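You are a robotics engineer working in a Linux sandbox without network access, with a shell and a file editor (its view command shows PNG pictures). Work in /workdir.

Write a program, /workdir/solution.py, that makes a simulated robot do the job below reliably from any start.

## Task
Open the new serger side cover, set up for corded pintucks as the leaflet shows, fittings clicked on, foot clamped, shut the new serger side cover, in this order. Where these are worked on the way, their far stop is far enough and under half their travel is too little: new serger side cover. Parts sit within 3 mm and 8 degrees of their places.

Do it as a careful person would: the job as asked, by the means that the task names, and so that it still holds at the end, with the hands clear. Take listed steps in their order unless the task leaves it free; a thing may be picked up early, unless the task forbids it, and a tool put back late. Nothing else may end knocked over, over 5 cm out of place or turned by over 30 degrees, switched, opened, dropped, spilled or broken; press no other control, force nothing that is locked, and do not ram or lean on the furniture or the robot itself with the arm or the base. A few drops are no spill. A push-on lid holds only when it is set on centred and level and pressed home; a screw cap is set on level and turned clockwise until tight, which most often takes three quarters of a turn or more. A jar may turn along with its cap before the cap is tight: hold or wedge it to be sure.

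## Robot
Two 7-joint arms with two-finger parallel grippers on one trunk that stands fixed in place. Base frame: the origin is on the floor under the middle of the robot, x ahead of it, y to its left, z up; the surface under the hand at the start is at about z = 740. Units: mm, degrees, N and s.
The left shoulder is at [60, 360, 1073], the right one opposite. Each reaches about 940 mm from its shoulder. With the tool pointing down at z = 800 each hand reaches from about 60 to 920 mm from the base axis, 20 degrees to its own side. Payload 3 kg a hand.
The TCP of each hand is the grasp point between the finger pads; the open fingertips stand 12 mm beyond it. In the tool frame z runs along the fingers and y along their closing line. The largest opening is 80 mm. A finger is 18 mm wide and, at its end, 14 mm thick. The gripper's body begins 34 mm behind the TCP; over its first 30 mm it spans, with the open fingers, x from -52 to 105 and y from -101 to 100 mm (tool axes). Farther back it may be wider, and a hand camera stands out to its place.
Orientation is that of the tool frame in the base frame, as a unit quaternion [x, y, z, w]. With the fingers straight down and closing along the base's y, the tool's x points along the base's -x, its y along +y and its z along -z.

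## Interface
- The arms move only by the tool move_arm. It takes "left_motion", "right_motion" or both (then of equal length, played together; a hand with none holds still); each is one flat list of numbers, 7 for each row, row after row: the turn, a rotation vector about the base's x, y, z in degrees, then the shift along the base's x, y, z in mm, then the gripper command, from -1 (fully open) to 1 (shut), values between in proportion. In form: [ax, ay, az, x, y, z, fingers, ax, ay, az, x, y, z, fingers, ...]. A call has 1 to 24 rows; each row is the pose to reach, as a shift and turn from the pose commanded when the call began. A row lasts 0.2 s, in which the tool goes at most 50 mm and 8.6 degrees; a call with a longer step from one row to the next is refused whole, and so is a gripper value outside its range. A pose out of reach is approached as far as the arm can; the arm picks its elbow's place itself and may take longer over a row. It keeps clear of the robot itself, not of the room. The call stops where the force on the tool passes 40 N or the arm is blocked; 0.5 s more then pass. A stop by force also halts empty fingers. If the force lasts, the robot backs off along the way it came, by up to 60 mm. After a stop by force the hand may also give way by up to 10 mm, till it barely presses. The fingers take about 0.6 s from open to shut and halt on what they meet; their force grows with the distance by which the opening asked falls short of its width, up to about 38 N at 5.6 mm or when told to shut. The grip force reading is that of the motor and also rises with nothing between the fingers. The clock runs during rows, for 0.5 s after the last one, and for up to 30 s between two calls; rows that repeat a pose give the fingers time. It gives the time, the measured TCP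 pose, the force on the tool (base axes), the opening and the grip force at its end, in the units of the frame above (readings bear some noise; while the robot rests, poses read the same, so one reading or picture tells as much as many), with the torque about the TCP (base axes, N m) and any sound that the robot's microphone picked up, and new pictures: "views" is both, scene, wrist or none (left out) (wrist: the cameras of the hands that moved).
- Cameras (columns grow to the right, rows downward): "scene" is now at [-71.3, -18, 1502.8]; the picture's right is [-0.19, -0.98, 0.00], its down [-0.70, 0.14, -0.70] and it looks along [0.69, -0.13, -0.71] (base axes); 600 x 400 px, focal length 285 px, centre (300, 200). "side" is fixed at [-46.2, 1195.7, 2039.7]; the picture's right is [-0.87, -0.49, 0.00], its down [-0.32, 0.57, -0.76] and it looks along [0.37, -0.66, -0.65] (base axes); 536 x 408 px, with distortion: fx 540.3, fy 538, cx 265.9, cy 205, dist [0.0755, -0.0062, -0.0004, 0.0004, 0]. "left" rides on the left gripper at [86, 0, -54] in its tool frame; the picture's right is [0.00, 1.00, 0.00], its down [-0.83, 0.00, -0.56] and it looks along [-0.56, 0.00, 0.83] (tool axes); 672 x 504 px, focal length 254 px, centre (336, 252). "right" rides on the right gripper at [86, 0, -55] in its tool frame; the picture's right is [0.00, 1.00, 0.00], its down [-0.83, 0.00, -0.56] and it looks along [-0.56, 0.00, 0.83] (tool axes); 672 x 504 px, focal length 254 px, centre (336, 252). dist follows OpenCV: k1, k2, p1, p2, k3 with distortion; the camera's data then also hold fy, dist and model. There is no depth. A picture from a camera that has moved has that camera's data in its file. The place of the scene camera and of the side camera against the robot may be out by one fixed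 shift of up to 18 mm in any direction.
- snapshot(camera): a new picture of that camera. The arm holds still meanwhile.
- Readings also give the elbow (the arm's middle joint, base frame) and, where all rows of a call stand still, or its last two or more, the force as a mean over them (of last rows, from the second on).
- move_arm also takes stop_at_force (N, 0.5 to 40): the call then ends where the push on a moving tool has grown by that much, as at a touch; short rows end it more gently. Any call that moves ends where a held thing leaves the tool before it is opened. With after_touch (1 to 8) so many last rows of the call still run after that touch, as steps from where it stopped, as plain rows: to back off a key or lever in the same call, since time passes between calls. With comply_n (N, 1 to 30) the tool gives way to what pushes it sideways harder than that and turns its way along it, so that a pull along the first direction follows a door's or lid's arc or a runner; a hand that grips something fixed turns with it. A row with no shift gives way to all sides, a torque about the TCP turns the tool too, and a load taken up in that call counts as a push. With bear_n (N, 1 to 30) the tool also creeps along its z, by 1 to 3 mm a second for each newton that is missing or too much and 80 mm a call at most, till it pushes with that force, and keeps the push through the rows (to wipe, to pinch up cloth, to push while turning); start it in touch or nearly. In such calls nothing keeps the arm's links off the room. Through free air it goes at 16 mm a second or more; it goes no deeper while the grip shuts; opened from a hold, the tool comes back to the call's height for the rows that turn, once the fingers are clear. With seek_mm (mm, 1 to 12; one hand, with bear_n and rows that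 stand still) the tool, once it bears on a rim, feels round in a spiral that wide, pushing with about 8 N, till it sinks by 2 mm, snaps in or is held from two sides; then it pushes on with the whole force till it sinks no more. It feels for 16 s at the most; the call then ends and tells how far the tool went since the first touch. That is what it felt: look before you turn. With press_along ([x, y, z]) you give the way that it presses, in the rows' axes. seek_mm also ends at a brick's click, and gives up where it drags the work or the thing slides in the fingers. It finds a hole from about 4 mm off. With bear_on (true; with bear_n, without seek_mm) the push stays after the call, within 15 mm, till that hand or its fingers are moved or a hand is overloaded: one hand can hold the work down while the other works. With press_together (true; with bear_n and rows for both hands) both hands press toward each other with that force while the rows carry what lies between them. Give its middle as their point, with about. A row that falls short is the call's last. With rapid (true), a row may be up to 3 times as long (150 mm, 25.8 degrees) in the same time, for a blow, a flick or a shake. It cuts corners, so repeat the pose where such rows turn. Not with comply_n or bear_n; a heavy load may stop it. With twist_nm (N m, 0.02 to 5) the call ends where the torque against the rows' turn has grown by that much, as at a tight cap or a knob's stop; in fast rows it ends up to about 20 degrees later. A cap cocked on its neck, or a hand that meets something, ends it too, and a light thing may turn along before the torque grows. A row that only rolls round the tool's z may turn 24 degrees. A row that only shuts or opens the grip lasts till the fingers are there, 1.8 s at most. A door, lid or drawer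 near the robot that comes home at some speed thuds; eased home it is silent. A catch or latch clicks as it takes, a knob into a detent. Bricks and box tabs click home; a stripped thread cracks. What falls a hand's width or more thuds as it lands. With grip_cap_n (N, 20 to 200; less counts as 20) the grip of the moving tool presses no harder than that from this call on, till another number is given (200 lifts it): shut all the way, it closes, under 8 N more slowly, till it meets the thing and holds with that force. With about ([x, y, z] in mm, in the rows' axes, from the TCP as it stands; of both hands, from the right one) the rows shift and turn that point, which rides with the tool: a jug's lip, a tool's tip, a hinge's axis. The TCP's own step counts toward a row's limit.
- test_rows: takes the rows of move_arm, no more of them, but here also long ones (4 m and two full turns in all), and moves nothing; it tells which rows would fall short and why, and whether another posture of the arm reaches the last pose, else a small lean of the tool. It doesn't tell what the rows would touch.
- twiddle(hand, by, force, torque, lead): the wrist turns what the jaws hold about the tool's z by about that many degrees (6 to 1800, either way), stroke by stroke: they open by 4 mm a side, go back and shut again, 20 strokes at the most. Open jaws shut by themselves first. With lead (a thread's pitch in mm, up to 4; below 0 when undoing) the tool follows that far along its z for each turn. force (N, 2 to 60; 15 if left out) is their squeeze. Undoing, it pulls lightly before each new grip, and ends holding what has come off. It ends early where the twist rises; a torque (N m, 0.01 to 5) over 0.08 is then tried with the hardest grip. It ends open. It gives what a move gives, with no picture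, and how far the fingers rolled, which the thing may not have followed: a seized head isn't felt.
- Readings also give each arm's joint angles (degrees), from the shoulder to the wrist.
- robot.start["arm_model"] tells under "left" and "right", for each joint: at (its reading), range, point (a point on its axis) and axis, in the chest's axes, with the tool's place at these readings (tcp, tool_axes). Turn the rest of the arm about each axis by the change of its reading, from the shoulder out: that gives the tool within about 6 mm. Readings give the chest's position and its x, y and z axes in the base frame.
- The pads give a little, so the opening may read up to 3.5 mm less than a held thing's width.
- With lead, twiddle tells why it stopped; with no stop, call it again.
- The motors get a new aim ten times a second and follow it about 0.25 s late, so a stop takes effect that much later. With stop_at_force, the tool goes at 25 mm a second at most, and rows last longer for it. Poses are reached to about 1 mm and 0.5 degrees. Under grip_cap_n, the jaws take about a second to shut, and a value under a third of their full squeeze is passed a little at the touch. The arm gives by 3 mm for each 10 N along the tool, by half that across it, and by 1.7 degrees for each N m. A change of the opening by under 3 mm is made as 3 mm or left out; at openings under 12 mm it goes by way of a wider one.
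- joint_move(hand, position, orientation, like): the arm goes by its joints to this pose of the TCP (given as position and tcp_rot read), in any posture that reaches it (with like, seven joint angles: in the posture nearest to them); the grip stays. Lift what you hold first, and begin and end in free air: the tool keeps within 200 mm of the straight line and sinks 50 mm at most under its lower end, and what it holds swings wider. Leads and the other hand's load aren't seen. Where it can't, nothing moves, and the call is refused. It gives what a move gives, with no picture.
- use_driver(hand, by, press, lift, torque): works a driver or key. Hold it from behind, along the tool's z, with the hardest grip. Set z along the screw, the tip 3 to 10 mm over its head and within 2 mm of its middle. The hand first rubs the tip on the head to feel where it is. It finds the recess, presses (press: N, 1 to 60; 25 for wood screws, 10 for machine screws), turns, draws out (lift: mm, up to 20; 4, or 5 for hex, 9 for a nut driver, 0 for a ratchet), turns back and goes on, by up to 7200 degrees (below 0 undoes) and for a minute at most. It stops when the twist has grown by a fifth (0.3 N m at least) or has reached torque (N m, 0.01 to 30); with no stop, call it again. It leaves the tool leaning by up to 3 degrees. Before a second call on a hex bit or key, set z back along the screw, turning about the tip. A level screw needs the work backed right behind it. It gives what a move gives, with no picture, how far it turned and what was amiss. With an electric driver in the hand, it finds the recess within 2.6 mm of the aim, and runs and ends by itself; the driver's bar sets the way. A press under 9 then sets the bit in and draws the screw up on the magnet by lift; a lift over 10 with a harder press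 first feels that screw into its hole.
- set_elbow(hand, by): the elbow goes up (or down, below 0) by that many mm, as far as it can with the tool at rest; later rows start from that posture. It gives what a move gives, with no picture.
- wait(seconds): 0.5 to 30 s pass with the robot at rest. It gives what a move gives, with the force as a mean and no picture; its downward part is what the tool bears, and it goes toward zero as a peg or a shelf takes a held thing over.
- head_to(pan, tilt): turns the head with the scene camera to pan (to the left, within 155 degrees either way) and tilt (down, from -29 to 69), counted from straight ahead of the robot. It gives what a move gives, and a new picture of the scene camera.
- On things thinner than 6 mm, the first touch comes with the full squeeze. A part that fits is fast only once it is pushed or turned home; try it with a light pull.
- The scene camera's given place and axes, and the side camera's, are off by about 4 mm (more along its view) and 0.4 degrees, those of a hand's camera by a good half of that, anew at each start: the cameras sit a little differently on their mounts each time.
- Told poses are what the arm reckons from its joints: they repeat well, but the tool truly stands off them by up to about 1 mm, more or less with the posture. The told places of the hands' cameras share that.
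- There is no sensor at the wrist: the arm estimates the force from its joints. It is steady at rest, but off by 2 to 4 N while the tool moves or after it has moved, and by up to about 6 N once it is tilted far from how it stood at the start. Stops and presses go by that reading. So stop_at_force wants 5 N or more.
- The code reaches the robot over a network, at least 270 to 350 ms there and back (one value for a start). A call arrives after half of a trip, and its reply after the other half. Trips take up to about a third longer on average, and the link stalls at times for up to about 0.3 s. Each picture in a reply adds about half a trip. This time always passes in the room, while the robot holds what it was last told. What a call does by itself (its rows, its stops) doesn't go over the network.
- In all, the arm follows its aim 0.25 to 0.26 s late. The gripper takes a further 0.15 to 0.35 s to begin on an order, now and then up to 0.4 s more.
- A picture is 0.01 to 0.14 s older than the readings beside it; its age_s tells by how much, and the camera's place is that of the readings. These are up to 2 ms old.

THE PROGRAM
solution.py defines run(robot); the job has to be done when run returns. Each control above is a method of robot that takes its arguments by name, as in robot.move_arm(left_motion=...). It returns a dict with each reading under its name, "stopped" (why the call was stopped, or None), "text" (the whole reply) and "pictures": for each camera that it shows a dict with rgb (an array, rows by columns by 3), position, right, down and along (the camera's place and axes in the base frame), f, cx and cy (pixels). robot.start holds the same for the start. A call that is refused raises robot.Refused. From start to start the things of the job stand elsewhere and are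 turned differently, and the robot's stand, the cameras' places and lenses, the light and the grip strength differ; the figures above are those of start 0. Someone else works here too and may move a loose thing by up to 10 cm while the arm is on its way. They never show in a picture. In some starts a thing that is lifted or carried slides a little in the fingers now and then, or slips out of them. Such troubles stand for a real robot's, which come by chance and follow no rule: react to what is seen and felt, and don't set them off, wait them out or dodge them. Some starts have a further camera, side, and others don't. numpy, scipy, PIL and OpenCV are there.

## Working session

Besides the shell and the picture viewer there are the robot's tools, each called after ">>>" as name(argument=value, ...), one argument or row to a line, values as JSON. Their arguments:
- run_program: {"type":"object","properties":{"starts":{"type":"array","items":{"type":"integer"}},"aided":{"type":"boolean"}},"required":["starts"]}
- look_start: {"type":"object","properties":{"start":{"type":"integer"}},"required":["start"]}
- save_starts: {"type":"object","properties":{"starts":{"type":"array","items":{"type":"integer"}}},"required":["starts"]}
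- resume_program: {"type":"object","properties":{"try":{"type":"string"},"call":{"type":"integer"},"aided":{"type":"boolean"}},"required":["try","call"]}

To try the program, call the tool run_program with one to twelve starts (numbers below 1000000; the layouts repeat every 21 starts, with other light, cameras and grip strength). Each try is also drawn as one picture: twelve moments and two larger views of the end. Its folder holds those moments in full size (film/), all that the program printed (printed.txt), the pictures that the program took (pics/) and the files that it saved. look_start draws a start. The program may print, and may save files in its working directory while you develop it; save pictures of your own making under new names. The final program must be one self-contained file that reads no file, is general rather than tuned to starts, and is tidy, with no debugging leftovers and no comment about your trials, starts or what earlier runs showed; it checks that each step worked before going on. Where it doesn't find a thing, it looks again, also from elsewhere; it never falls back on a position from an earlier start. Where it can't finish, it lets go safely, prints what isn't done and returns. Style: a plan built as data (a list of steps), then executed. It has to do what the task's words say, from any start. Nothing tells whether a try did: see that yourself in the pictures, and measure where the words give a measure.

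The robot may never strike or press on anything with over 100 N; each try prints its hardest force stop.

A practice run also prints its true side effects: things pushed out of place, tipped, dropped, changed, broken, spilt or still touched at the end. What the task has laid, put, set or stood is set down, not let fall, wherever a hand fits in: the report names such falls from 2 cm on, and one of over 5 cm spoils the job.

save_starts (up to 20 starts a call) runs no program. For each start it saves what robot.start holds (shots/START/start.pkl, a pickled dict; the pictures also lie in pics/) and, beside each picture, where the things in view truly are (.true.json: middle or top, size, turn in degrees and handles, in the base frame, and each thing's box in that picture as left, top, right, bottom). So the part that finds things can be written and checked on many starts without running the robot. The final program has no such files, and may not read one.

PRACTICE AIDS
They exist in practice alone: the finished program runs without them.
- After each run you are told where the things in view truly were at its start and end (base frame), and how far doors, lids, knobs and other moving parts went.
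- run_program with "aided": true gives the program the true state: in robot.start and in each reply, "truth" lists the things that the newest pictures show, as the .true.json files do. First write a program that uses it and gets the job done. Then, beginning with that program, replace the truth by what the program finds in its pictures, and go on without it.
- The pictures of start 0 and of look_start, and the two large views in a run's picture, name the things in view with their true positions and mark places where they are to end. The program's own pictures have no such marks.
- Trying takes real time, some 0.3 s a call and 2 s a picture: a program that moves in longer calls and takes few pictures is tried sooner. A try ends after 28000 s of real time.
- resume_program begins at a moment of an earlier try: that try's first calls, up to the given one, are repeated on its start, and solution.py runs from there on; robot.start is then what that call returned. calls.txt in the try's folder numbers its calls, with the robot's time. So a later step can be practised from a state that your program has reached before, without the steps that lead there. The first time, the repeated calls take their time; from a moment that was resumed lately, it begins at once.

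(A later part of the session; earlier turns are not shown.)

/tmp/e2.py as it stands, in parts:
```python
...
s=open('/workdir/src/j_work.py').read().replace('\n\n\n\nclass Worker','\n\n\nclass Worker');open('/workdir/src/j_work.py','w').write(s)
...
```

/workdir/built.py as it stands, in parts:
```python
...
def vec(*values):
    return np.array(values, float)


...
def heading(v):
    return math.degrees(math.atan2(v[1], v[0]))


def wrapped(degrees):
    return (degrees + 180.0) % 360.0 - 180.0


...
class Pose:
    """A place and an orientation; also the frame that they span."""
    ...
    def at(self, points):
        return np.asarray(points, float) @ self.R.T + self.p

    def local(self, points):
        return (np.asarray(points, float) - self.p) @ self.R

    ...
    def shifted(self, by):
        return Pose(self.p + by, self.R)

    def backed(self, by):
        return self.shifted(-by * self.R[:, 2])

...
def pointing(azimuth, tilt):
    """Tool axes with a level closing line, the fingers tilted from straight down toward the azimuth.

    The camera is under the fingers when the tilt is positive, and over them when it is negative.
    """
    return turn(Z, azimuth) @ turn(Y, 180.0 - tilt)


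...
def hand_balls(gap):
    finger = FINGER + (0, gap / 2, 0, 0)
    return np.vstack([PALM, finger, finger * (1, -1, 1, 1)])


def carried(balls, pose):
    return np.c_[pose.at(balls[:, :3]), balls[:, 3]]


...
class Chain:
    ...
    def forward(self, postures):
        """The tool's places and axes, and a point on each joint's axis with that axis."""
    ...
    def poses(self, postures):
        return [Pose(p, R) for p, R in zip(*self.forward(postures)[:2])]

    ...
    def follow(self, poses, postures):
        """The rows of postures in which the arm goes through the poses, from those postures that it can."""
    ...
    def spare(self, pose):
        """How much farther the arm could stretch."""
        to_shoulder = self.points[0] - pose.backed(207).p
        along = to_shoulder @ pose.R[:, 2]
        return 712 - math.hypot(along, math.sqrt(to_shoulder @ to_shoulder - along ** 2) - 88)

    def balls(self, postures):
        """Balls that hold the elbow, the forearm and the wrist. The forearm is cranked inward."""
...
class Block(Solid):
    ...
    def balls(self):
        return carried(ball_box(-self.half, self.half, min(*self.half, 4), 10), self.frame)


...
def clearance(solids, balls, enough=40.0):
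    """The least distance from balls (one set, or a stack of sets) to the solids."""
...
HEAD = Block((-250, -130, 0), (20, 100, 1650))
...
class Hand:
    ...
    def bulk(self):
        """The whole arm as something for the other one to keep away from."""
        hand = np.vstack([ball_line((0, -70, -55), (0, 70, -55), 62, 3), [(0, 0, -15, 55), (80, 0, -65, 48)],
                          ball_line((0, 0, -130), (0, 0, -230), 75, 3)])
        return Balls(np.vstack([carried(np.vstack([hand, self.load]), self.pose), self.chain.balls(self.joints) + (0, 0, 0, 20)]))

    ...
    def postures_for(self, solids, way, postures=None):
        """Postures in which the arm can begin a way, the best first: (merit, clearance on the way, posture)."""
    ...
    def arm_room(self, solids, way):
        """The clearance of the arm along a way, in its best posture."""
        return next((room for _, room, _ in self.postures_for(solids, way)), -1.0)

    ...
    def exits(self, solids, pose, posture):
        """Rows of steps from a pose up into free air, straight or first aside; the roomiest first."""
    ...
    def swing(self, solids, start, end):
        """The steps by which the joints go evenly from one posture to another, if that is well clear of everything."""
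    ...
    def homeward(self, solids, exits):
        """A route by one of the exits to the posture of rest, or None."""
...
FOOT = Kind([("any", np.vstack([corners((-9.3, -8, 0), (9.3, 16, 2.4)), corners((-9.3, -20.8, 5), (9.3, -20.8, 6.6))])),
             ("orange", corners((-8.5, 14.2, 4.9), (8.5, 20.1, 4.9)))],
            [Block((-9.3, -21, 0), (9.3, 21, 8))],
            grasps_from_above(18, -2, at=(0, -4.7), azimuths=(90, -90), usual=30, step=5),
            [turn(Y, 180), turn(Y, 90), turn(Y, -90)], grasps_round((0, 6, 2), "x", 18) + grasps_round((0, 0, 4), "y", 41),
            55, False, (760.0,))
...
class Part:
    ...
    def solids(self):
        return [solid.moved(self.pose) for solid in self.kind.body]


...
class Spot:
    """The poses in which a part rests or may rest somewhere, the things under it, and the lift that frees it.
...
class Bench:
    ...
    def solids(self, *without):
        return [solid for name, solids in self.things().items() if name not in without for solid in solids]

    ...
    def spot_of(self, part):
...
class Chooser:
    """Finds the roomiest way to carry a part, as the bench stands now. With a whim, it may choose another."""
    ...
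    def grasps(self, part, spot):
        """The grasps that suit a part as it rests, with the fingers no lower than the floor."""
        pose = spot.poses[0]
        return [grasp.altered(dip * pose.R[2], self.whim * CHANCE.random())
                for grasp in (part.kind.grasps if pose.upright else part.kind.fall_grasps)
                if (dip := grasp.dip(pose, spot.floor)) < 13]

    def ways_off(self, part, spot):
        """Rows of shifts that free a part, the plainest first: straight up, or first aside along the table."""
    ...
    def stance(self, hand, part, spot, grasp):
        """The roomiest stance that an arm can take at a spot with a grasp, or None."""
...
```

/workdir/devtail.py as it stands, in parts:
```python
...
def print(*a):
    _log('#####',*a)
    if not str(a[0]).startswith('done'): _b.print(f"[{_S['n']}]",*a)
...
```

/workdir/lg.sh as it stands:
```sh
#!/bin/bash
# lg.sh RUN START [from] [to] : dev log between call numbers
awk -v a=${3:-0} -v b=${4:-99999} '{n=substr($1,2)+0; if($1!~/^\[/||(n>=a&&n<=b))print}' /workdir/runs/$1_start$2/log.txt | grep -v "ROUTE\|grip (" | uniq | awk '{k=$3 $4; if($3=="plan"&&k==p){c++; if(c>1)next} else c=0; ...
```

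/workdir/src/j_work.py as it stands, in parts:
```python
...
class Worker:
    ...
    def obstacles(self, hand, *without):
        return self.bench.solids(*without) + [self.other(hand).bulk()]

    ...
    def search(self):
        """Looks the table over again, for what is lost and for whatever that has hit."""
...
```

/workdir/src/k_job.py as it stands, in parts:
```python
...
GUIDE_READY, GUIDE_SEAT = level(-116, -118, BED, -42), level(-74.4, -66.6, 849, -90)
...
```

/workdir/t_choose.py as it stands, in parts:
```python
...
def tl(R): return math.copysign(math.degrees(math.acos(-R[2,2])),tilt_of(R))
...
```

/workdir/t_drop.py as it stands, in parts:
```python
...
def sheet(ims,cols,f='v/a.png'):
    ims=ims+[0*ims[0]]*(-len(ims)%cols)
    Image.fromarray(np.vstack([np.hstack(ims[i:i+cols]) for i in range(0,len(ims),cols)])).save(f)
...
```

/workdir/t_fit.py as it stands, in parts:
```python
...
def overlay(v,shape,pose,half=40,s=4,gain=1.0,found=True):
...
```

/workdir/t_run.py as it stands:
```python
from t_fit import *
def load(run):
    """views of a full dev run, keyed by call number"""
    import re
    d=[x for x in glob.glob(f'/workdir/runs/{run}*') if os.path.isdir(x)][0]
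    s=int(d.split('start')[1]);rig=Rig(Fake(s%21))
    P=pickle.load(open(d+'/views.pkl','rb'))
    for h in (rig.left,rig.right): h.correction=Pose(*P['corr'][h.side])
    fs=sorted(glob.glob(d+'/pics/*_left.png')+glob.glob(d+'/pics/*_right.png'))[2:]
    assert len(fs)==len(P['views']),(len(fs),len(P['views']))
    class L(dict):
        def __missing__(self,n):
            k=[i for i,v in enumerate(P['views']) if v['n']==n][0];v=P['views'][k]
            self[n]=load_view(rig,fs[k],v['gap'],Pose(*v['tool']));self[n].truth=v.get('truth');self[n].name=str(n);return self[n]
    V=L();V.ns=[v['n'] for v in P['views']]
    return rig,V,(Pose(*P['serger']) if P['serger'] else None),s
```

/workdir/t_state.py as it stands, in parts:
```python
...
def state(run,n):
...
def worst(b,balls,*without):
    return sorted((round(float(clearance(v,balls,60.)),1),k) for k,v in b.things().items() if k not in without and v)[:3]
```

```bash
cd /workdir && for s in 2 10; do grep -n "passe\|40 N\|blocked\|REFUSED" runs/044_start$s/log.txt | cut -c1-200 | head; done; N=22 ./lg.sh 044 2 440 460;  N=14 ./lg.sh 044 1 345 366; grep -h "carried" runs/044_start{0,1,10}/log.txt | awk '{printf "%s/%s ",$4,$6}'
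```

```text
72:[115 t277]   REFUSED joint_move was refused: it found no way there; nothing moved [527.0, 106.0, 1136.0] [36.0, -18.0, -9.0, 139.0, 24.0, 30.0, -8.0] [478.0, -16.0, 981.0] [71.0, 9.0, -18.0, 144.0,
73:[116 t277]   REFUSED joint_move was refused: it found no way there; nothing moved [527.0, 106.0, 1136.0] [36.0, -18.0, -9.0, 139.0, 24.0, 30.0, -8.0] [471.0, -4.0, 1036.0] [70.0, -1.0, -17.0, 148.0
204:[326 t740]   call move_arm right [148.3, -334.7, 984.3] F [-2.7, -1.5, 3.4] gap 27.4 [] stopped in row 2 (right hand): the force on the tool passed its limit at 40 N (the reading 
94:[166 t354]   call move_arm right [-47.8, -69.7, 869.7] F [-1.5, -1.7, 1.3] gap 29.9 [] stopped in row 7 (right hand): the force on the tool passed its limit at 40 N (the reading 
[441 t1001]   look right [-155.4, -325.9, 929.9] az 125 tilt -60 gap 54.3
[443 t1004]   look right [-155.1, -325.8, 835.0] az 125 tilt -60 gap 54.3
[443 t1004]   measure approach reel True [-154.5, -328.5, 740.0] yaw 104.9 lean 0 by [-0.1, -0.1, 0.0] [1.0]
[443 t1004]   measure approach reel True [-154.5, -328.5, 740.0] yaw 104.9 lean 0 by [0.0, -0.0, 0.0] [1.0, 1.0]
[446 t1008]   call move_arm right [-154.3, -326.2, 814.0] F [2.8, 0.6, 2.8] gap 54.3 [] stopped in row 6 (right hand): the force on the tool changed by as much as was asked; the  
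[447 t1011]   touch short 0.6 [-155.2, -326.0, 779.2]
[448 t1013]   HOLD reel 41.2
[454 t1027]   carried 97 top 1195
[455 t1029]   look right [54.7, -342.6, 1059.7] az -70 tilt -60 gap 41.2
[458 t1036]   call move_arm right [54.7, -342.2, 988.4] F [0.0, 0.0, 2.0] gap 41.2 [] stopped in row 19 (right hand): the force on the tool changed by as much as was asked; the 
[458 t1036]   touch short 3.1 [54.7, -342.2, 988.4]
[458 t1036]   set_down height 0.1
[349 t740]   look right [-233.6, -280.3, 924.0] az 95 tilt -60 gap 51.5
[351 t743]   look right [-233.5, -281.1, 828.5] az 95 tilt -60 gap 51.5
[351 t743]   measure approach reel True [-233.8, -282.3, 740.0] yaw 74.9 lean 0 by [-0.0, 0.9, 0.0] [0.9]
[351 t743]   measure approach reel True [-233.8, -282.2, 740.0] yaw 74.9 lean 0 by [-0.0, 0.1, 0.0] [1.0, 0.9]
[354 t747]   call move_arm right [-233.3, -279.3, 822.8] F [0.6, 1.0, -1.2] gap 51.5 [] stopped in row 3 (right hand): the force on the tool changed by as much as was asked; the  
[355 t748]   call move_arm right [-233.0, -279.7, 820.6] F [0.7, -0.6, -1.3] gap 51.5 [] stopped in row 2 (right hand): the force on the tool changed by as much as was asked; the  
[356 t750]   call move_arm right [-232.9, -280.3, 819.3] F [-0.1, 0.6, 1.9] gap 51.5 [] stopped in row 2 (right hand): the force on the tool changed by as much as was asked; the  
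[356 t750]   touch short 45.5 [-232.9, -280.3, 819.3]
[358 t752] ##### trouble: put the cord reel on the front pin: something is in the way to the reel
[358 t752]   move reel right tilt -60 -60 az 120 -70 room 12 6 [0.0, 0.0, 160.0] pin 3 [54.7, -339.8, 949.0] yaw -90.0 lean 0 offset 0.0 [0.0, 0.0, 0.0] 13s
[360 t768]   look right [-234.3, -279.7, 923.8] az 120 tilt -60 gap 51.5
[362 t771]   look right [-234.2, -279.5, 828.8] az 120 tilt -60 gap 51.5
[362 t771]   measure approach reel True [-233.7, -282.3, 740.0] yaw 99.9 lean 0 by [0.1, -0.0, 0.0] [0.99]
[362 t771]   measure approach reel True [-233.8, -282.3, 740.0] yaw 99.9 lean 0 by [-0.1, -0.1, 0.0] [1.0, 0.99]
90/1290 99/1094 118/1309 110/1256 61/1075 38/1197 33/1196 32/1124 86/1192 31/1057 32/1338 113/1095 120/1094 118/1308 104/1196 55/1183 35/1196 55/1255 58/1293 84/1152 24/1057 139/1338 113/1290 114/1094 74/1101 106/1262 76/1280 34/1199 43/1259 35/1124 73/1214 23/1057 40/1338 
```

```bash
cd /workdir && cat src/b_body.py; grep -h " F \[" runs/044_start{2,10}/log.txt | awk '{print}' | python3 -c "
import sys,re
for l in sys.stdin:
    f=eval(re.search(r'F (\[.*?\])',l).group(1))
    if sum(x*x for x in f)**.5>15 or 'changed by' not in l: print(l[:230].rstrip())"
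```

```text
# ---------------------------------------------------------------- the robot's body

def ball_box(low, high, radius, spacing):
    """Balls (x, y, z, radius) that line a box from inside."""
    axes = [np.linspace(a + radius, b - radius, math.ceil((b - a - 2 * radius) / spacing) + 1)
            for a, b in zip(low, high)]
    grid = np.stack(np.meshgrid(*axes, indexing="ij"), -1).reshape(-1, 3)
    outer = ((grid == grid.min(0)) | (grid == grid.max(0))).any(1)
    return np.c_[grid[outer], np.full(outer.sum(), radius)]


def ball_line(a, b, radius, count):
    centres = np.linspace(a, b, count, axis=-2)
    return np.concatenate([centres, np.broadcast_to(radius, centres.shape[:-1])[..., None]], -1)


PALM = np.vstack([
    ball_box((-20, -102, -102), (20, 101, -34), 9, 13),
    ball_line((0, 0, -70), (0, 0, -100), (24, 30, 33), 3),
    ball_box((-53, -17, -82), (-28, 17, -43), 5, 9),
    ball_line((28, 0, -95), (84, 0, -70), 7, 7),
    ball_box((74, -14, -83), (111, 14, -47), 8, 11),
    ball_line((0, 0, -148), (0, 0, -240), 46, 5),
    [(34 * math.cos(a), 34 * math.sin(a), -118, 11) for a in np.arange(16) * math.pi / 8],
    ball_line((0, 45, -128), (0, 70, -128), 24, 2),
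    ball_line((0, -45, -114), (0, -92, -114), 10, 4)])
FINGER = np.vstack([
    ball_box((-9, 0, -6), (9, 14, 12), 2.5, 6.5),
    ball_line((-5, 14, -10), (-5, 21, -28), 5.5, 3),
    ball_line((5, 14, -10), (5, 21, -28), 5.5, 3)])
PAD_MIDDLE, PAD_TIP = (0, 0, 3), (9, 0, 12)
HAND_CAMERA = Pose((86, 0, -54), np.array([[0, 1, 0], [-0.827, 0, -0.5622], [-0.5622, 0, 0.827]]).T)


def hand_balls(gap):
    finger = FINGER + (0, gap / 2, 0, 0)
    return np.vstack([PALM, finger, finger * (1, -1, 1, 1)])


def carried(balls, pose):
    return np.c_[pose.at(balls[:, :3]), balls[:, 3]]


def swept(balls, shifts):
    """Sets of balls at each of the shifts; the shifts are counted by the last axis but two."""
    return balls[..., None, :, :] + np.pad(shifts, [(0, 0)] * (np.ndim(shifts) - 1) + [(0, 1)])[..., None, :]


def shifts_along(way):
    """Shifts at short steps from none through those of the way."""
    return np.vstack([np.linspace(a, b, int(np.linalg.norm(b - a) / 15) + 2) for a, b in zip([0 * Z, *way], way)])


class Chain:
    """Kinematics of one arm. Postures are rows of seven joint angles, and come in stacks."""

    STRAIN = vec(0.3, 0.2, 1.5, 0.0, 0.2, 0.0, 0.05)
    FOLD = 171.0
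    SEEDS = np.random.default_rng(0).uniform((-40, 0, -70, 80, -160, 0, -205), (100, 60, 70, 150, 160, 90, 115), (120, 7))

    def __init__(self, model, chest):
        self.zero = np.array(model["at"], float)
        self.low, self.high = np.array(model["range"], float).T
        self.high[3] = min(self.high[3], self.FOLD)
        self.points = chest.at(model["point"])
        self.axes = unit(np.array(model["axis"], float) @ chest.R.T)
        self.crosses = np.cross(np.eye(3), self.axes[:, None])
        axes = Rotation.from_matrix(np.array(model["tool_axes"], float).T).as_matrix()
        self.tool = chest @ Pose(model["tcp"], axes)
        self.handed = -np.sign(model["point"][0][1])

    def forward(self, postures):
        """The tool's places and axes, and a point on each joint's axis with that axis."""
        angles = np.radians(postures - self.zero)[..., None, None]
        turns = np.eye(3) + np.sin(angles) * self.crosses + (1 - np.cos(angles)) * (self.crosses @ self.crosses)
        R, t = np.eye(3), np.zeros(3)
        points, axes = np.empty((2, *np.shape(postures), 3))
        for i in range(7):
            points[..., i, :], axes[..., i, :] = R @ self.points[i] + t, R @ self.axes[i]
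            R = R @ turns[..., i, :, :]
            t = points[..., i, :] - R @ self.points[i]
        return R @ self.tool.p + t, R @ self.tool.R, points, axes

    def poses(self, postures):
        return [Pose(p, R) for p, R in zip(*self.forward(postures)[:2])]

    def solve(self, pose, postures, rounds=8):
        """The postures nearest to the given ones that reach a pose, and which of them do."""
        low, high = np.minimum(self.low + 3, postures), np.maximum(self.high - 3, postures)
        for _ in range(rounds):
            p, R, points, axes = self.forward(postures)
            twist = Rotation.from_matrix(pose.R @ R.swapaxes(1, 2)).as_rotvec()
            error = np.c_[(pose.p - p) / 400, twist][..., None]
            there = np.abs(error).max((1, 2)) < 0.002
            if there.all():
                break
            slopes = np.concatenate([np.cross(axes, p[:, None] - points) / 400, axes], -1)
            for _ in range(2):
                step = np.degrees(slopes @ np.linalg.solve(slopes.swapaxes(1, 2) @ slopes + 4e-4 * np.eye(6), error))[..., 0]
                slopes[((postures <= low) & (step < 0)) | ((postures >= high) & (step > 0))] = 0
            postures = np.clip(postures + step / np.maximum(np.abs(step).max(1, keepdims=True) / 25, 1), low, high)
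        return postures, there

    def follow(self, poses, postures):
        """The rows of postures in which the arm goes through the poses, from those postures that it can."""
        rows = np.reshape(postures, (-1, 1, 7))
        for pose in poses:
            if len(rows):
                postures, there = self.solve(pose, rows[:, -1])
                smooth = np.abs(postures - rows[:, -1]).max(1) < 20
                rows = np.concatenate([rows, postures[:, None]], 1)[there & smooth]
        return rows[:, 1:]

    def reaching(self, pose):
        """Postures of all kinds that reach a pose."""
        postures, there = self.solve(pose, self.SEEDS, 22)
        return postures[there & (np.abs(postures[:, 2]) < 110)]

    def strain(self, postures):
        """How unnatural postures are; it rises steeply near the joints' limits."""
        shares = (2 * postures - self.low - self.high) / (self.high - self.low)
        return (self.STRAIN * shares ** 2 + 0.7 * shares ** 16).sum(-1)

    def spare(self, pose):
        """How much farther the arm could stretch."""
        to_shoulder = self.points[0] - pose.backed(207).p
        along = to_shoulder @ pose.R[:, 2]
        return 712 - math.hypot(along, math.sqrt(to_shoulder @ to_shoulder - along ** 2) - 88)

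    def balls(self, postures):
        """Balls that hold the elbow, the forearm and the wrist. The forearm is cranked inward."""
        _, _, points, axes = self.forward(postures)
        elbow, wrist, inward = points[..., 3, :], points[..., 5, :], axes[..., 5, :] * self.handed
        back = axes[..., 4, :] * np.sign(np.sum(axes[..., 4, :] * (elbow - wrist), -1, keepdims=True))
        lines = [(wrist, wrist + 78 * inward, 54, 3),
                 (wrist + 80 * inward + 50 * back, wrist + 50 * inward + 190 * back, 48, 4),
                 (wrist + 230 * back, wrist + 330 * back, 62, 3),
                 (elbow - 50 * axes[..., 3, :], elbow + 50 * axes[..., 3, :], 66, 2)]
        return np.concatenate([ball_line(*line) for line in lines], -2)
[173 t398]   call move_arm left [-27.6, 46.7, 917.5] F [0.1, -0.3, 1.4] gap 0.0 ['heard: click']
[231 t500]   call move_arm right [-74.5, -71.7, 877.8] F [-1.4, -3.6, 23.5] gap 0.0 ['heard: snap']
[325 t739]   call move_arm right [148.8, -334.3, 983.8] F [0.3, -1.9, 1.8] gap 27.2 [] stopped in row 2 (right hand): it sank and bears again, or is held from two sides; the com ['the right tool went since the first touch: [3.2, -
[326 t740]   call move_arm right [148.3, -334.7, 984.3] F [-2.7, -1.5, 3.4] gap 27.4 [] stopped in row 2 (right hand): the force on the tool passed its limit at 40 N (the reading
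[483 t1082]   call move_arm right [55.1, -338.7, 1003.4] F [-5.6, -1.7, 16.0] gap 19.3 ['heard: snap']
[524 t1160]   call move_arm right [91.5, -277.4, 1300.4] F [1.7, 1.1, 19.2] gap 0.0 ['heard: snap']
[540 t1195]   call move_arm left [-29.6, 15.4, 835.7] F [1.6, -3.4, 5.8] gap 39.8 ['heard: click']
[148 t319]   call move_arm left [-27.5, 47.5, 916.6] F [-3.5, 2.8, 6.8] gap 0.0 ['heard: click']
[166 t354]   call move_arm right [-47.8, -69.7, 869.7] F [-1.5, -1.7, 1.3] gap 29.9 [] stopped in row 7 (right hand): the force on the tool passed its limit at 40 N (the reading
[215 t440]   call move_arm right [-73.9, -69.3, 878.7] F [2.7, -2.6, 19.5] gap 0.0 ['heard: snap']
[396 t824]   call move_arm right [55.3, -338.3, 1003.1] F [-4.8, 1.3, 17.9] gap 19.4 ['heard: snap']
[463 t949]   call move_arm right [92.3, -277.9, 1300.8] F [-0.8, -0.7, 22.5] gap 0.0 ['heard: snap']
[479 t983]   call move_arm left [-30.8, 16.1, 835.0] F [-1.7, -3.1, 2.6] gap 39.8 ['heard: click']
```

```bash
cd /workdir && sed -n '414,416p;446,447p' runs/044_start2/calls.txt | cut -c1-420; echo; sed -n '325,327p' runs/044_start2/calls.txt | cut -c1-500; echo; sed -n '165,167p' runs/044_start10/calls.txt | cut -c1-500; N=14 ./lg.sh 044 10 160 172; N=14 ./lg.sh 044 2 318 330; ls runs/044_start2 | head -20 | tr '\n' ' '
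```

```text
414 929.9 s move_arm
415 931.1 s move_arm
416 932.5 s move_arm
446 1013.0 s move_arm
447 1016.9 s move_arm

325 741.3 s move_arm
326 743.5 s move_arm
327 744.5 s move_arm

165 352.0 s move_arm
166 354.2 s move_arm
167 355.5 s move_arm
[166 t354]   call move_arm right [-47.8, -69.7, 869.7] F [-1.5, -1.7, 1.3] gap 29.9 [] stopped in row 7 (right hand): the force on the tool passed its limit at 40 N (the reading 
[166 t354]   touch short 2.7 [-47.8, -69.7, 869.7]
[318 t725]   carried 66 top 1113
[319 t726]   look right [147.3, -334.9, 1053.4] az 200 tilt -10 gap 27.4
[322 t730]   call move_arm right [146.7, -334.5, 1049.9] F [1.1, -0.3, 0.8] gap 27.4 [] stopped in row 1 (right hand): the force on the tool changed by as much as was asked; the  
[323 t732]   call move_arm right [146.2, -333.7, 1048.1] F [3.4, -1.3, 4.2] gap 27.4 [] stopped in row 3 (right hand): the force on the tool changed by as much as was asked; the  
[324 t733]   call move_arm right [146.3, -332.9, 1047.4] F [1.6, 0.3, 2.7] gap 27.4 [] stopped in row 1 (right hand): the force on the tool changed by as much as was asked; the  
[324 t733]   touch short 67.5 [146.3, -332.9, 1047.4]
[324 t733]   set_down height 64.5
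[325 t739]   call move_arm right [148.8, -334.3, 983.8] F [0.3, -1.9, 1.8] gap 27.2 [] stopped in row 2 (right hand): it sank and bears again, or is held from two sides; the com ['
[326 t740]   call move_arm right [148.3, -334.7, 984.3] F [-2.7, -1.5, 3.4] gap 27.4 [] stopped in row 2 (right hand): the force on the tool passed its limit at 40 N (the reading 
[326 t740]   touch short 4.4 [148.3, -334.7, 984.3]
[326 t740]   feel_in height 1.4
[329 t744]   look right [148.6, -334.3, 1038.7] az 196 tilt -5 gap 39.2
[329 t744]   measure follow_up holder 3 True [148.3, -335.2, 949.0] yaw -180.0 lean 0 by [0.6, 0.0, 0.0] [0.91]
[329 t744] ##### done: put a cone holder on the right pin
calls.txt film film.png log.txt pics printed.txt solution.py state_0.b64 state_126.b64 state_138.b64 state_167.b64 state_176.b64 state_202.b64 state_234.b64 state_282.b64 state_30.b64 state_303.b64 state_329.b64 state_354.b64 state_379.b64 
```

```bash
cd /workdir && export OMP_NUM_THREADS=1 && cat > t_tmp.py <<'E'
from t_state import *
def cond(h,q):
    p,R,pts,ax=h.chain.forward(q[None]);J=np.concatenate([np.cross(ax,p[:,None]-pts)/1000,ax],-1)[0]  # 7x6
    G=np.linalg.pinv(J)[:3]   # force per joint torque
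    return np.round(np.linalg.norm(G,axis=0),1)
for run,n,side,p,az,tilt in (('044_start2',30,'right',(-155,-326,818),125,-60),('044_start1',30,'right',(-233,-280,820),95,-60),('044_start2',30,'right',(147,-335,1050),200,-10),('044_start10',30,'right',(-48,-70,870),20,48),('044_start2',30,'right',(-100,-450,820),40,0),('044_start2',30,'right',(153,-258,1040),75,0)):
    ns=sorted(int(f.split('_')[-1][:-4]) for f in glob.glob(f'runs/{run}/state_*'))
    j=state(run,ns[1]);h=getattr(j,side);P=Pose(j.bench.serger.at(p),pointing(az,tilt))
    ps=h.postures_for(j.bench.solids('reel','holder 1','holder 2','holder 3'),[P,P.shifted(-30*Z)])
    q=ps[0][2];print(run,p,np.round(q),cond(h,q))
print(h.chain.low,h.chain.high)
E
python t_tmp.py; grep -h "JOINTS\|ROUTE" runs/044_start{1,2}/log.txt | cut -c1-170 | tail -12
```

```text
044_start2 (-155, -326, 818) [ 29.  26.   2. 134. -83.  61. -24.] [1.2 3.2 1.2 3.3 2.2 1.3 2.4]
044_start1 (-233, -280, 820) [ 32.  20.   5. 144. -53.  71. -14.] [1.2 3.5 1.4 3.2 2.3 1.8 2.2]
044_start2 (147, -335, 1050) [   8.   43.   13.   61.   -9.   67. -181.] [1.8 5.4 0.4 9.6 0.5 4.6 1.5]
044_start10 (-48, -70, 870) [  49.   10.  -11.  143. -146.   22. -198.] [1.6 3.5 1.  3.3 4.6 2.3 4.1]
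044_start2 (-100, -450, 820) [  3.  27.  -0. 123.   0.  30. -38.] [1.5 3.1 0.2 3.8 0.2 2.6 1.9]
[42 t106]   ROUTE END left [-14.0, -1.0, 18.0, 148.0, 88.0, 16.0, -111.0] planned [8.0, -1.0, -4.0, 149.0, 87.0, 16.0, -111.0]
[110 t242]   ROUTE END right [28.0, 4.0, 13.0, 138.0, -2.0, 39.0, 22.0] planned [35.0, 4.0, 6.0, 138.0, -1.0, 38.0, 21.0]
[135 t298]   ROUTE END right [30.0, 4.0, 11.0, 138.0, -1.0, 38.0, 22.0] planned [35.0, 4.0, 6.0, 138.0, -1.0, 38.0, 21.0]
[175 t381]   ROUTE END right [29.0, 4.0, 12.0, 138.0, -1.0, 38.0, 22.0] planned [35.0, 4.0, 6.0, 138.0, -1.0, 38.0, 21.0]
[215 t452]   ROUTE END right [-20.0, 1.0, -0.0, 142.0, 17.0, 35.0, -90.0] planned [-15.0, 1.0, -5.0, 142.0, 17.0, 35.0, -89.0]
[229 t481]   JOINTS right 5 [36.0, 61.0, -47.0, 33.0, 30.0, 98.0, 111.0] -> [54.0, 58.0, -67.0, 58.0, 42.0, 92.0, 102.0] model [50.0, 51.0, -52.0, 60.0, 28.0, 87.0, 107.0
[229 t481]   ROUTE END right [54.0, 58.0, -67.0, 58.0, 42.0, 92.0, 102.0] planned [52.0, 53.0, -57.0, 59.0, 33.0, 89.0, 106.0]
[348 t739]   ROUTE END right [26.0, 2.0, 12.0, 147.0, -48.0, 79.0, -26.0] planned [32.0, 2.0, 6.0, 147.0, -48.0, 79.0, -26.0]
[439 t922]   ROUTE END right [-16.0, 34.0, 5.0, 53.0, 56.0, 110.0, 82.0] planned [-14.0, 34.0, 1.0, 53.0, 58.0, 111.0, 81.0]
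[260 t609]   ROUTE END left [13.0, 7.0, 30.0, 123.0, -38.0, 28.0, 58.0] planned [8.0, 8.0, 35.0, 123.0, -39.0, 28.0, 59.0]
[347 t782]   JOINTS right 3 [34.0, 63.0, -4.0, 25.0, -47.0, 89.0, -93.0] -> [37.0, 49.0, -9.0, 49.0, -44.0, 80.0, -87.0] model False
[347 t782]   ROUTE END right [37.0, 49.0, -9.0, 49.0, -44.0, 80.0, -87.0] planned [34.0, 49.0, -3.0, 49.0, -48.0, 82.0, -86.0]Traceback (most recent call last):
  File "/workdir/t_tmp.py", line 10, in <module>
    q=ps[0][2];print(run,p,np.round(q),cond(h,q))
      ~~^^^
IndexError: list index out of range
```

```bash
cd /workdir && export OMP_NUM_THREADS=1 && cat > t_tmp.py <<'E'
from t_state import *
j=state('044_start3',56);h=j.right;b=j.bench;F=b.serger
h.joints=vec(77,63,-21,64,-19,61,107);h.pose=h.aim=h.chain.poses(h.joints[None])[0];h.gap=18;h.opening=0
print(F.local(h.pose.p))
h.load=carried(FOOT.balls,Pose((0,0,5)))
goal=Pose(F.at((-70.4,-70.4,881.5)),pointing(20,35));S=j.obstacles(h)
outs=list(itertools.islice(h.exits(S,h.aim,h.joints),3))
for o in outs: print('out',len(o),[int(s.free) for s in o],np.round(F.local(o[-1].pose.p)),np.round(o[-1].posture))
print('home',h.homeward(S,outs) is not None)
ch=h.postures_for(S,[goal]);print(len(ch),[(round(m,2),round(r),np.round(q)) for m,r,q in ch[:2]])
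for m,r,q in ch[:1]:
    backs=list(itertools.islice(h.exits(S,goal,q),3))
    for o in backs: print('back',len(o),[int(s.free) for s in o],np.round(F.local(o[-1].pose.p)),np.round(o[-1].posture))
    print('in',h.homeward(S,backs) is not None)
E
python t_tmp.py; grep "ROUTE\|JOINTS" runs/044_start3/log.txt
```

```text
[ 58.82552957 144.18323565 817.30941693]
out 3 [1, 1, 1] [ 27. 129. 827.] [ 81.  55. -22.  78. -21.  56. 110.]
out 6 [1, 1, 1, 1, 1, 1] [ 20. 228. 839.] [ 78.  75. -19.  36. -16.  78. 107.]
out 3 [1, 1, 1] [ 24. 157. 826.] [ 81.  58. -21.  71. -20.  60. 110.]
home False
39 [(np.float64(0.59), 22, array([ 61.,  23.,   4., 132.,  85., -25., -46.])), (np.float64(0.47), 36, array([ 50.,  24.,  15., 132.,  84., -29., -48.]))]
back 8 [0, 1, 1, 1, 1, 1, 1, 1] [-83. -43. 991.] [  80.   15.  -17.  116.  139.  -30. -103.]
back 8 [0, 1, 1, 1, 1, 1, 1, 1] [-99. -60. 991.] [ 75.  11. -10. 122. 131. -30. -95.]
back 8 [0, 1, 1, 1, 1, 1, 1, 1] [-98. -83. 991.] [ 57.   9.   7. 126. 125. -30. -91.]
in True
[9 t16]   ROUTE END left [18.0, 17.0, -11.0, 73.0, 13.0, 108.0, 29.0] planned [22.0, 17.0, -16.0, 73.0, 14.0, 109.0, 28.0]
```

```bash
cd /workdir && export OMP_NUM_THREADS=1 && cat >> t_tmp.py <<'E'
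q=h.joints
for z in range(0,200,20):
    r=h.chain.follow([h.pose.shifted(z*Z)],q)
    if not len(r): print('nofollow');break
    q=r[0,0];print(z,np.round(q),worst(b,h.chain.balls(q)),round(float(clearance([HEAD],h.chain.balls(q)))),round(float(clearance([j.left.bulk()],h.chain.balls(q)))))
import time
t=time.time()
for _ in range(10): r=h.swing(S,h.rest,h.rest+vec(30,20,0,-30,0,0,60))
print(len(r),(time.time()-t)/10,len(S),len(h.balls()))
E
python t_tmp.py | tail -11; cat t_cache.py | head -40; grep -n "class Fake" -A22 dev.py
```

```text
0 [ 77.  63. -21.  64. -19.  61. 107.] [(60.0, 'bar'), (60.0, 'bed'), (60.0, 'blue cone')] 30 40
20 [ 77.  61. -21.  65. -19.  62. 106.] [(60.0, 'bar'), (60.0, 'bed'), (60.0, 'blue cone')] 28 40
40 [ 78.  59. -21.  66. -19.  63. 106.] [(60.0, 'bar'), (60.0, 'bed'), (60.0, 'blue cone')] 27 40
60 [ 78.  57. -22.  66. -19.  64. 105.] [(60.0, 'bar'), (60.0, 'bed'), (60.0, 'blue cone')] 25 40
80 [ 78.  55. -22.  66. -19.  66. 104.] [(60.0, 'bar'), (60.0, 'bed'), (60.0, 'blue cone')] 23 40
100 [ 78.  54. -22.  66. -19.  67. 103.] [(60.0, 'bar'), (60.0, 'bed'), (60.0, 'blue cone')] 22 40
120 [ 78.  52. -22.  66. -20.  69. 102.] [(60.0, 'bar'), (60.0, 'bed'), (60.0, 'blue cone')] 21 40
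140 [ 78.  51. -22.  65. -20.  70. 101.] [(60.0, 'bar'), (60.0, 'bed'), (60.0, 'blue cone')] 20 40
160 [ 78.  50. -22.  64. -20.  72. 100.] [(60.0, 'bar'), (60.0, 'bed'), (60.0, 'blue cone')] 20 40
180 [ 79.  49. -22.  63. -19.  74.  99.] [(60.0, 'bar'), (60.0, 'bed'), (60.0, 'blue cone')] 19 38
31 0.002867865562438965 50 394
from dev import *
RUNS=['026_start0','026_start13']+[f'027_start{s}' for s in (1,2,4,6,9,15,17,19)]
def cached(run):
    rig,vs,s=survey_views(run)
    f=f'/workdir/v/cal_{run}.pkl'
    if not os.path.exists(f):
        calibrate([rig.left,rig.right],vs);pickle.dump([(h.correction.p,h.correction.R) for h in (rig.left,rig.right)],open(f,'wb'))
    for h,c in zip((rig.left,rig.right),pickle.load(open(f,'rb'))): h.correction=Pose(*c)
    for v in vs: v.pose=v.told@v.hand.correction
    return rig,vs,s
def plane(vs,F,org,ex,ey,xr,yr,s):
    xs=np.arange(xr[0],xr[1],np.sign(xr[1]-xr[0])/s);ys=np.arange(yr[0],yr[1],np.sign(yr[1]-yr[0])/s)
    A,B=np.meshgrid(xs,ys);P=F.at(vec(*org)+A[...,None]*vec(*ex)+B[...,None]*vec(*ey));out=[]
    for v in vs:
        px=v.project(P);c=v.colours(px).astype(np.float16);c[~v.shows(px)]=np.nan;out.append(c)
    return out
def gridded(im,xr,yr,s,grid=10,gain=200):
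    im=np.ascontiguousarray(np.clip(np.nan_to_num(im)*gain,0,255).astype(np.uint8))
    gx=range(int(np.ceil(min(xr)/grid))*grid,int(max(xr))+1,grid);gy=range(int(np.ceil(min(yr)/grid))*grid,int(max(yr))+1,grid)
    for i,x in enumerate(gx):
        px=int(round(abs(x-xr[0])*s))
        if grid*s>=35 or i%2==0: cv2.putText(im,str(x),(px-10,10),0,0.33,(255,0,255),1)
        for y in gy: cv2.drawMarker(im,(px,int(round(abs(y-yr[0])*s))),(0,255,255),cv2.MARKER_CROSS,2)
    for y in gy: cv2.putText(im,str(y),(0,int(abs(y-yr[0])*s)+4),0,0.33,(255,0,255),1)
    return im
def save(rows,out='/workdir/v/a.png'):
    rs=[]
    for r in rows:
        h=max(i.shape[0] for i in r);rs.append(np.hstack([np.pad(i,((0,h-i.shape[0]),(0,3),(0,0))) for i in r]))
    w=max(r.shape[1] for r in rs);Image.fromarray(np.vstack([np.pad(r,((0,3),(0,w-r.shape[1]),(0,0))) for r in rs])).save(out)
def med(ims):
    import warnings;warnings.simplefilter('ignore')
    h=ims[0].shape[0];out=[]
    for r in range(0,h,16):
        a=np.stack([i[r:r+16] for i in ims]).astype(np.float32);n=(~np.isnan(a)).sum(0);a=np.sort(a,0)
        out.append(np.take_along_axis(a,np.maximum((n-1)//2,0)[None],0)[0])
    return np.vstack(out)
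if __name__=='__main__':
    fr=[];tp=[];bd=[]
    for run in RUNS:
8:class Fake:
9-    class Refused(Exception):pass
10-    def __init__(s,n): s.start=pickle.load(open(f'/workdir/shots/{n}/start.pkl','rb'))
11-def things(s):
12-    th={}
13-    for f in sorted(glob.glob(f'/workdir/shots/{s}/pics/*.true.json')):
14-        for t in json.load(open(f))['things']: th.setdefault((t['name'],tuple(t['centre'])),t)
15-    return list(th.values())
16-def true_frame(s):
17-    p=[t for t in things(s) if 'side cover' in t['name']][0]['pivot'];return level(p[0],p[1],0,20)
18-import os
19-from PIL import Image
20-def picture(png):
21-    c=json.load(open(png[:-4]+'.json'));c['rgb']=np.array(Image.open(png).convert('RGB'));return c
22-def load_view(rig,png,gap=80,tool=None):
23-    h=rig.left if png.endswith('left.png') else rig.right
24-    c=picture(png);h.gap=gap
25-    cam=Pose(c['position'],Rotation.from_matrix(np.array([c[n] for n in ('right','down','along')]).T).as_matrix())
26-    h.pose=tool or cam@HAND_CAMERA.inverse()
27-    v=View(h,c);v.name=os.path.basename(png)[:-4];return v
28-def survey_views(run,n=12):
29-    s=int(run.split('start')[1]);rig=Rig(Fake(s%21))
30-    fs=sorted(glob.glob(f'/workdir/runs/{run}/pics/*_left.png')+glob.glob(f'/workdir/runs/{run}/pics/*_right.png'))[:n]
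```

```bash
cd /workdir && export OMP_NUM_THREADS=1 && cat > t_tmp.py <<'E'
from t_choose import *
j=state('044_start2',73);b=j.bench;F=b.serger;p=b.parts['guide'];c=Chooser(b,(j.right,j.left));src=b.spot_of(p);T=Spot([F@GUIDE_READY],('bed','cover top'),12)
for g in c.grasps(p,src):
    P=p.pose@g;bl=carried(hand_balls(g.opening),P);h=j.left
    t=c.stance(h,p,src,g);l=c.stance(h,p,T,g)
    print(f'az {h.middle+wrapped(heading(P.R[:,1])-90-h.middle):.0f} tilt {tl(P.R):.0f} cost {g.cost:.1f} spare {h.chain.spare(P):.0f}',worst(b,bl,'guide')[:2],'up',worst(b,bl+(0,0,55,0),'guide','table')[:1],'arm',round(h.arm_room(b.solids('guide'),[P.shifted(55*Z),P])),'take',t and round(t.score,1),'leave',l and round(l.score,1))
E
python t_tmp.py
```

```text
az -105 tilt 60 cost 1.2 spare 53 [(-28.0, 'table'), (-2.7, 'clutter')] up [(13.7, 'clutter')] arm 36 take None leave 12.0
az -105 tilt 50 cost 0.8 spare 68 [(-18.1, 'table'), (2.7, 'clutter')] up [(14.3, 'clutter')] arm 36 take None leave 12.0
az -105 tilt 40 cost 0.4 spare 81 [(1.7, 'table'), (2.5, 'clutter')] up [(15.3, 'clutter')] arm 36 take None leave 12.0
az -105 tilt 30 cost 0.0 spare 92 [(2.0, 'clutter'), (19.7, 'table')] up [(17.5, 'clutter')] arm 36 take None leave 10.9
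az -105 tilt 20 cost 0.4 spare 101 [(0.5, 'clutter'), (19.5, 'table')] up [(20.8, 'clutter')] arm 19 take None leave 4.8
az -105 tilt 10 cost 0.8 spare 107 [(-2.0, 'clutter'), (19.2, 'table')] up [(23.9, 'clutter')] arm 13 take None leave None
az -105 tilt 0 cost 1.2 spare 111 [(-2.7, 'clutter'), (18.8, 'table')] up [(26.0, 'clutter')] arm 13 take None leave None
az -105 tilt -10 cost 1.6 spare 113 [(-2.4, 'clutter'), (19.2, 'table')] up [(24.7, 'clutter')] arm -1 take None leave None
az -105 tilt -20 cost 2.0 spare 112 [(-2.0, 'clutter'), (12.7, 'cover wall')] up [(20.4, 'cover top')] arm -1 take None leave None
az -105 tilt -30 cost 2.4 spare 108 [(-3.4, 'clutter'), (-1.0, 'cover back')] up [(12.1, 'cover top')] arm -1 take None leave None
az -105 tilt -40 cost 2.8 spare 102 [(-15.7, 'head'), (-15.0, 'cover back')] up [(-7.4, 'head')] arm -1 take None leave None
az -105 tilt -50 cost 3.2 spare 93 [(-31.2, 'cover back'), (-31.2, 'cover top')] up [(-32.6, 'head')] arm -1 take None leave None
az -105 tilt -60 cost 3.6 spare 82 [(-49.9, 'cover back'), (-46.6, 'cover top')] up [(-45.3, 'head')] arm -1 take None leave None
az 75 tilt 60 cost 1.2 spare 82 [(-49.9, 'cover back'), (-46.6, 'cover top')] up [(-45.3, 'head')] arm -1 take None leave None
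az 75 tilt 50 cost 0.8 spare 93 [(-31.2, 'cover back'), (-31.2, 'cover top')] up [(-32.6, 'head')] arm -1 take None leave None
az 75 tilt 40 cost 0.4 spare 102 [(-15.7, 'head'), (-15.0, 'cover back')] up [(-12.9, 'cover back')] arm -1 take None leave None
az 75 tilt 30 cost 0.0 spare 108 [(-12.6, 'cover back'), (-4.0, 'clutter')] up [(-12.6, 'cover back')] arm -1 take None leave None
az 75 tilt 20 cost 0.4 spare 112 [(-12.9, 'cover back'), (-2.8, 'clutter')] up [(-10.9, 'cover back')] arm -1 take None leave None
az 75 tilt 10 cost 0.8 spare 113 [(-10.0, 'cover back'), (-3.1, 'clutter')] up [(1.5, 'cover back')] arm -1 take None leave None
az 75 tilt 0 cost 1.2 spare 111 [(-3.1, 'clutter'), (-3.1, 'cover back')] up [(19.2, 'cover back')] arm 4 take None leave None
az 75 tilt -10 cost 1.6 spare 107 [(-2.8, 'clutter'), (3.5, 'cover back')] up [(23.2, 'clutter')] arm 18 take None leave None
az 75 tilt -20 cost 2.0 spare 101 [(-0.1, 'clutter'), (12.7, 'cover back')] up [(20.1, 'clutter')] arm 19 take None leave 4.2
az 75 tilt -30 cost 2.4 spare 92 [(1.6, 'clutter'), (19.7, 'table')] up [(16.8, 'clutter')] arm 36 take None leave 10.2
az 75 tilt -40 cost 2.8 spare 81 [(1.8, 'clutter'), (19.8, 'table')] up [(14.5, 'clutter')] arm 36 take None leave 12.0
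az 75 tilt -50 cost 3.2 spare 68 [(1.7, 'clutter'), (19.8, 'table')] up [(13.4, 'clutter')] arm 36 take None leave 12.0
az 75 tilt -60 cost 3.6 spare 53 [(-3.2, 'clutter'), (10.0, 'table')] up [(12.8, 'clutter')] arm 36 take None leave 12.0
```

```bash
cd /workdir && export OMP_NUM_THREADS=1 && cat > t_tmp.py <<'E'
from t_choose import *
from t_drop import sheet,crop
rig,V,F,s=load('044_start16')
j=state('044_start16',385);b=j.bench;p=b.parts['orange cone'];print(F.local(p.pose.p),F.R.T@p.pose.R[:,2])
sheet([overlay(V[n],p.kind.shape,p.pose,half=170,s=1) for n in (358,372,380)],3)
c=Chooser(b,(j.right,j.left));src=b.spot_of(p);print(len(c.ways_off(p,src)),[np.round(F.R.T@w[0]) for w in c.ways_off(p,src)[:4]])
for g in c.grasps(p,src):
    P=p.pose@g;bl=carried(hand_balls(g.opening),P);h=j.right;w=worst(b,bl,p.name,'table')
    if w[0][0]>-8:
        t=c.stance(h,p,src,g)
        print(f'az {h.middle+wrapped(heading(P.R[:,1])-90-h.middle):.0f} tilt {tl(P.R):.0f} spare {h.chain.spare(P):.0f} L{j.left.chain.spare(P):.0f}',w[:2],'arm',round(h.arm_room(b.solids(p.name),[P.backed(55),P])),'take',t and round(t.score,1))
E
python t_tmp.py
```

```text
Traceback (most recent call last):
  File "/workdir/t_tmp.py", line 3, in <module>
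    rig,V,F,s=load('044_start16')
              ^^^^
NameError: name 'load' is not defined. Did you mean: 'float'?
```

View /workdir/v/a.png

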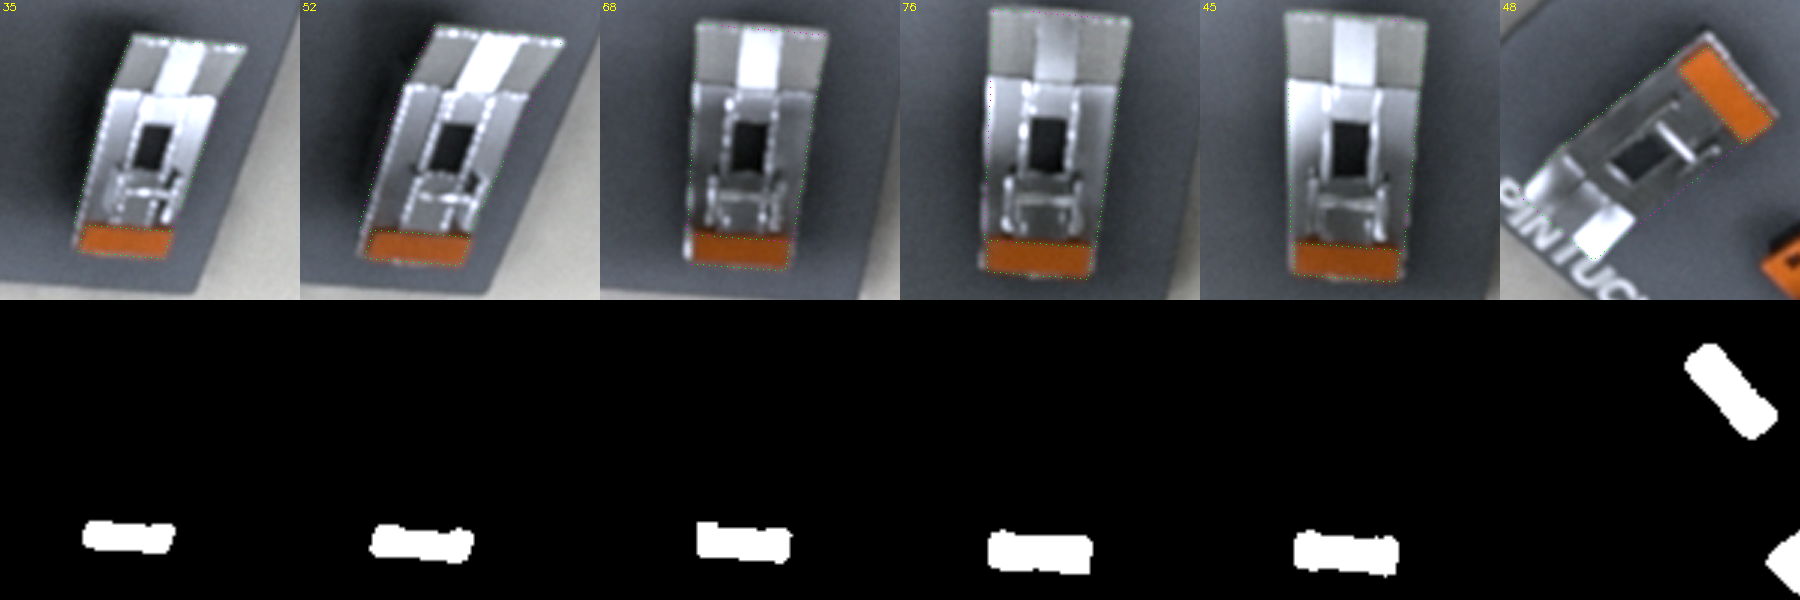

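```bash
cd /workdir && export OMP_NUM_THREADS=1 && sed -i '1a from t_run import load' t_tmp.py && python t_tmp.py
```

```text
[ 198.33130596 -395.60621284  768.06538394] [ 0.99481561 -0.02227814 -0.09922493]
18 [array([  0.,   0., 160.]), array([19., -7.,  4.]), array([20.,  3.,  4.]), array([15., 13.,  4.])]
az 19 tilt 64 spare 33 L-99 [(-7.3, 'pillar'), (-6.0, 'deck')] arm -1 take None
az 199 tilt -64 spare 33 L-99 [(-6.0, 'deck'), (-1.7, 'stand')] arm -1 take None
az 19 tilt -6 spare -65 L-180 [(-7.5, 'stand'), (-0.7, 'bar')] arm -1 take None
az 199 tilt 6 spare -65 L-180 [(-7.5, 'stand'), (-0.2, 'bar')] arm -1 take None
az 19 tilt -16 spare -102 L-204 [(-3.4, 'bar'), (-1.2, 'stand')] arm -1 take None
az 199 tilt 16 spare -102 L-204 [(-3.4, 'bar'), (-1.0, 'stand')] arm -1 take None
az 19 tilt -26 spare -141 L-230 [(-7.7, 'bar'), (-1.7, 'stand')] arm -1 take None
az 199 tilt 26 spare -141 L-230 [(-7.7, 'bar'), (-1.7, 'stand')] arm -1 take None
az 19 tilt -56 spare -257 L-308 [(-2.0, 'stand'), (9.1, 'bar')] arm -1 take None
az 199 tilt 56 spare -257 L-308 [(-2.0, 'stand'), (9.1, 'bar')] arm -1 take None
az 19 tilt -66 spare -291 L-332 [(-1.6, 'stand'), (31.2, 'bar')] arm -1 take None
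az 199 tilt 66 spare -291 L-332 [(-1.6, 'stand'), (31.2, 'bar')] arm -1 take None
az 19 tilt -76 spare -322 L-353 [(-0.9, 'stand'), (31.3, 'bar')] arm -1 take None
az 199 tilt 76 spare -322 L-353 [(-0.9, 'stand'), (31.3, 'bar')] arm -1 take None
az 19 tilt -86 spare -349 L-371 [(0.0, 'stand'), (31.6, 'bar')] arm -1 take None
az 199 tilt 86 spare -349 L-371 [(0.0, 'stand'), (31.6, 'bar')] arm -1 take None
az 19 tilt -96 spare -371 L-384 [(-3.8, 'stand'), (31.5, 'bar')] arm -1 take None
az 199 tilt 96 spare -371 L-384 [(-3.8, 'stand'), (31.5, 'bar')] arm -1 take None
az 19 tilt -106 spare -387 L-393 [(-6.7, 'stand'), (31.3, 'bar')] arm -1 take None
az 199 tilt 106 spare -387 L-393 [(-6.7, 'stand'), (31.3, 'bar')] arm -1 take None
```

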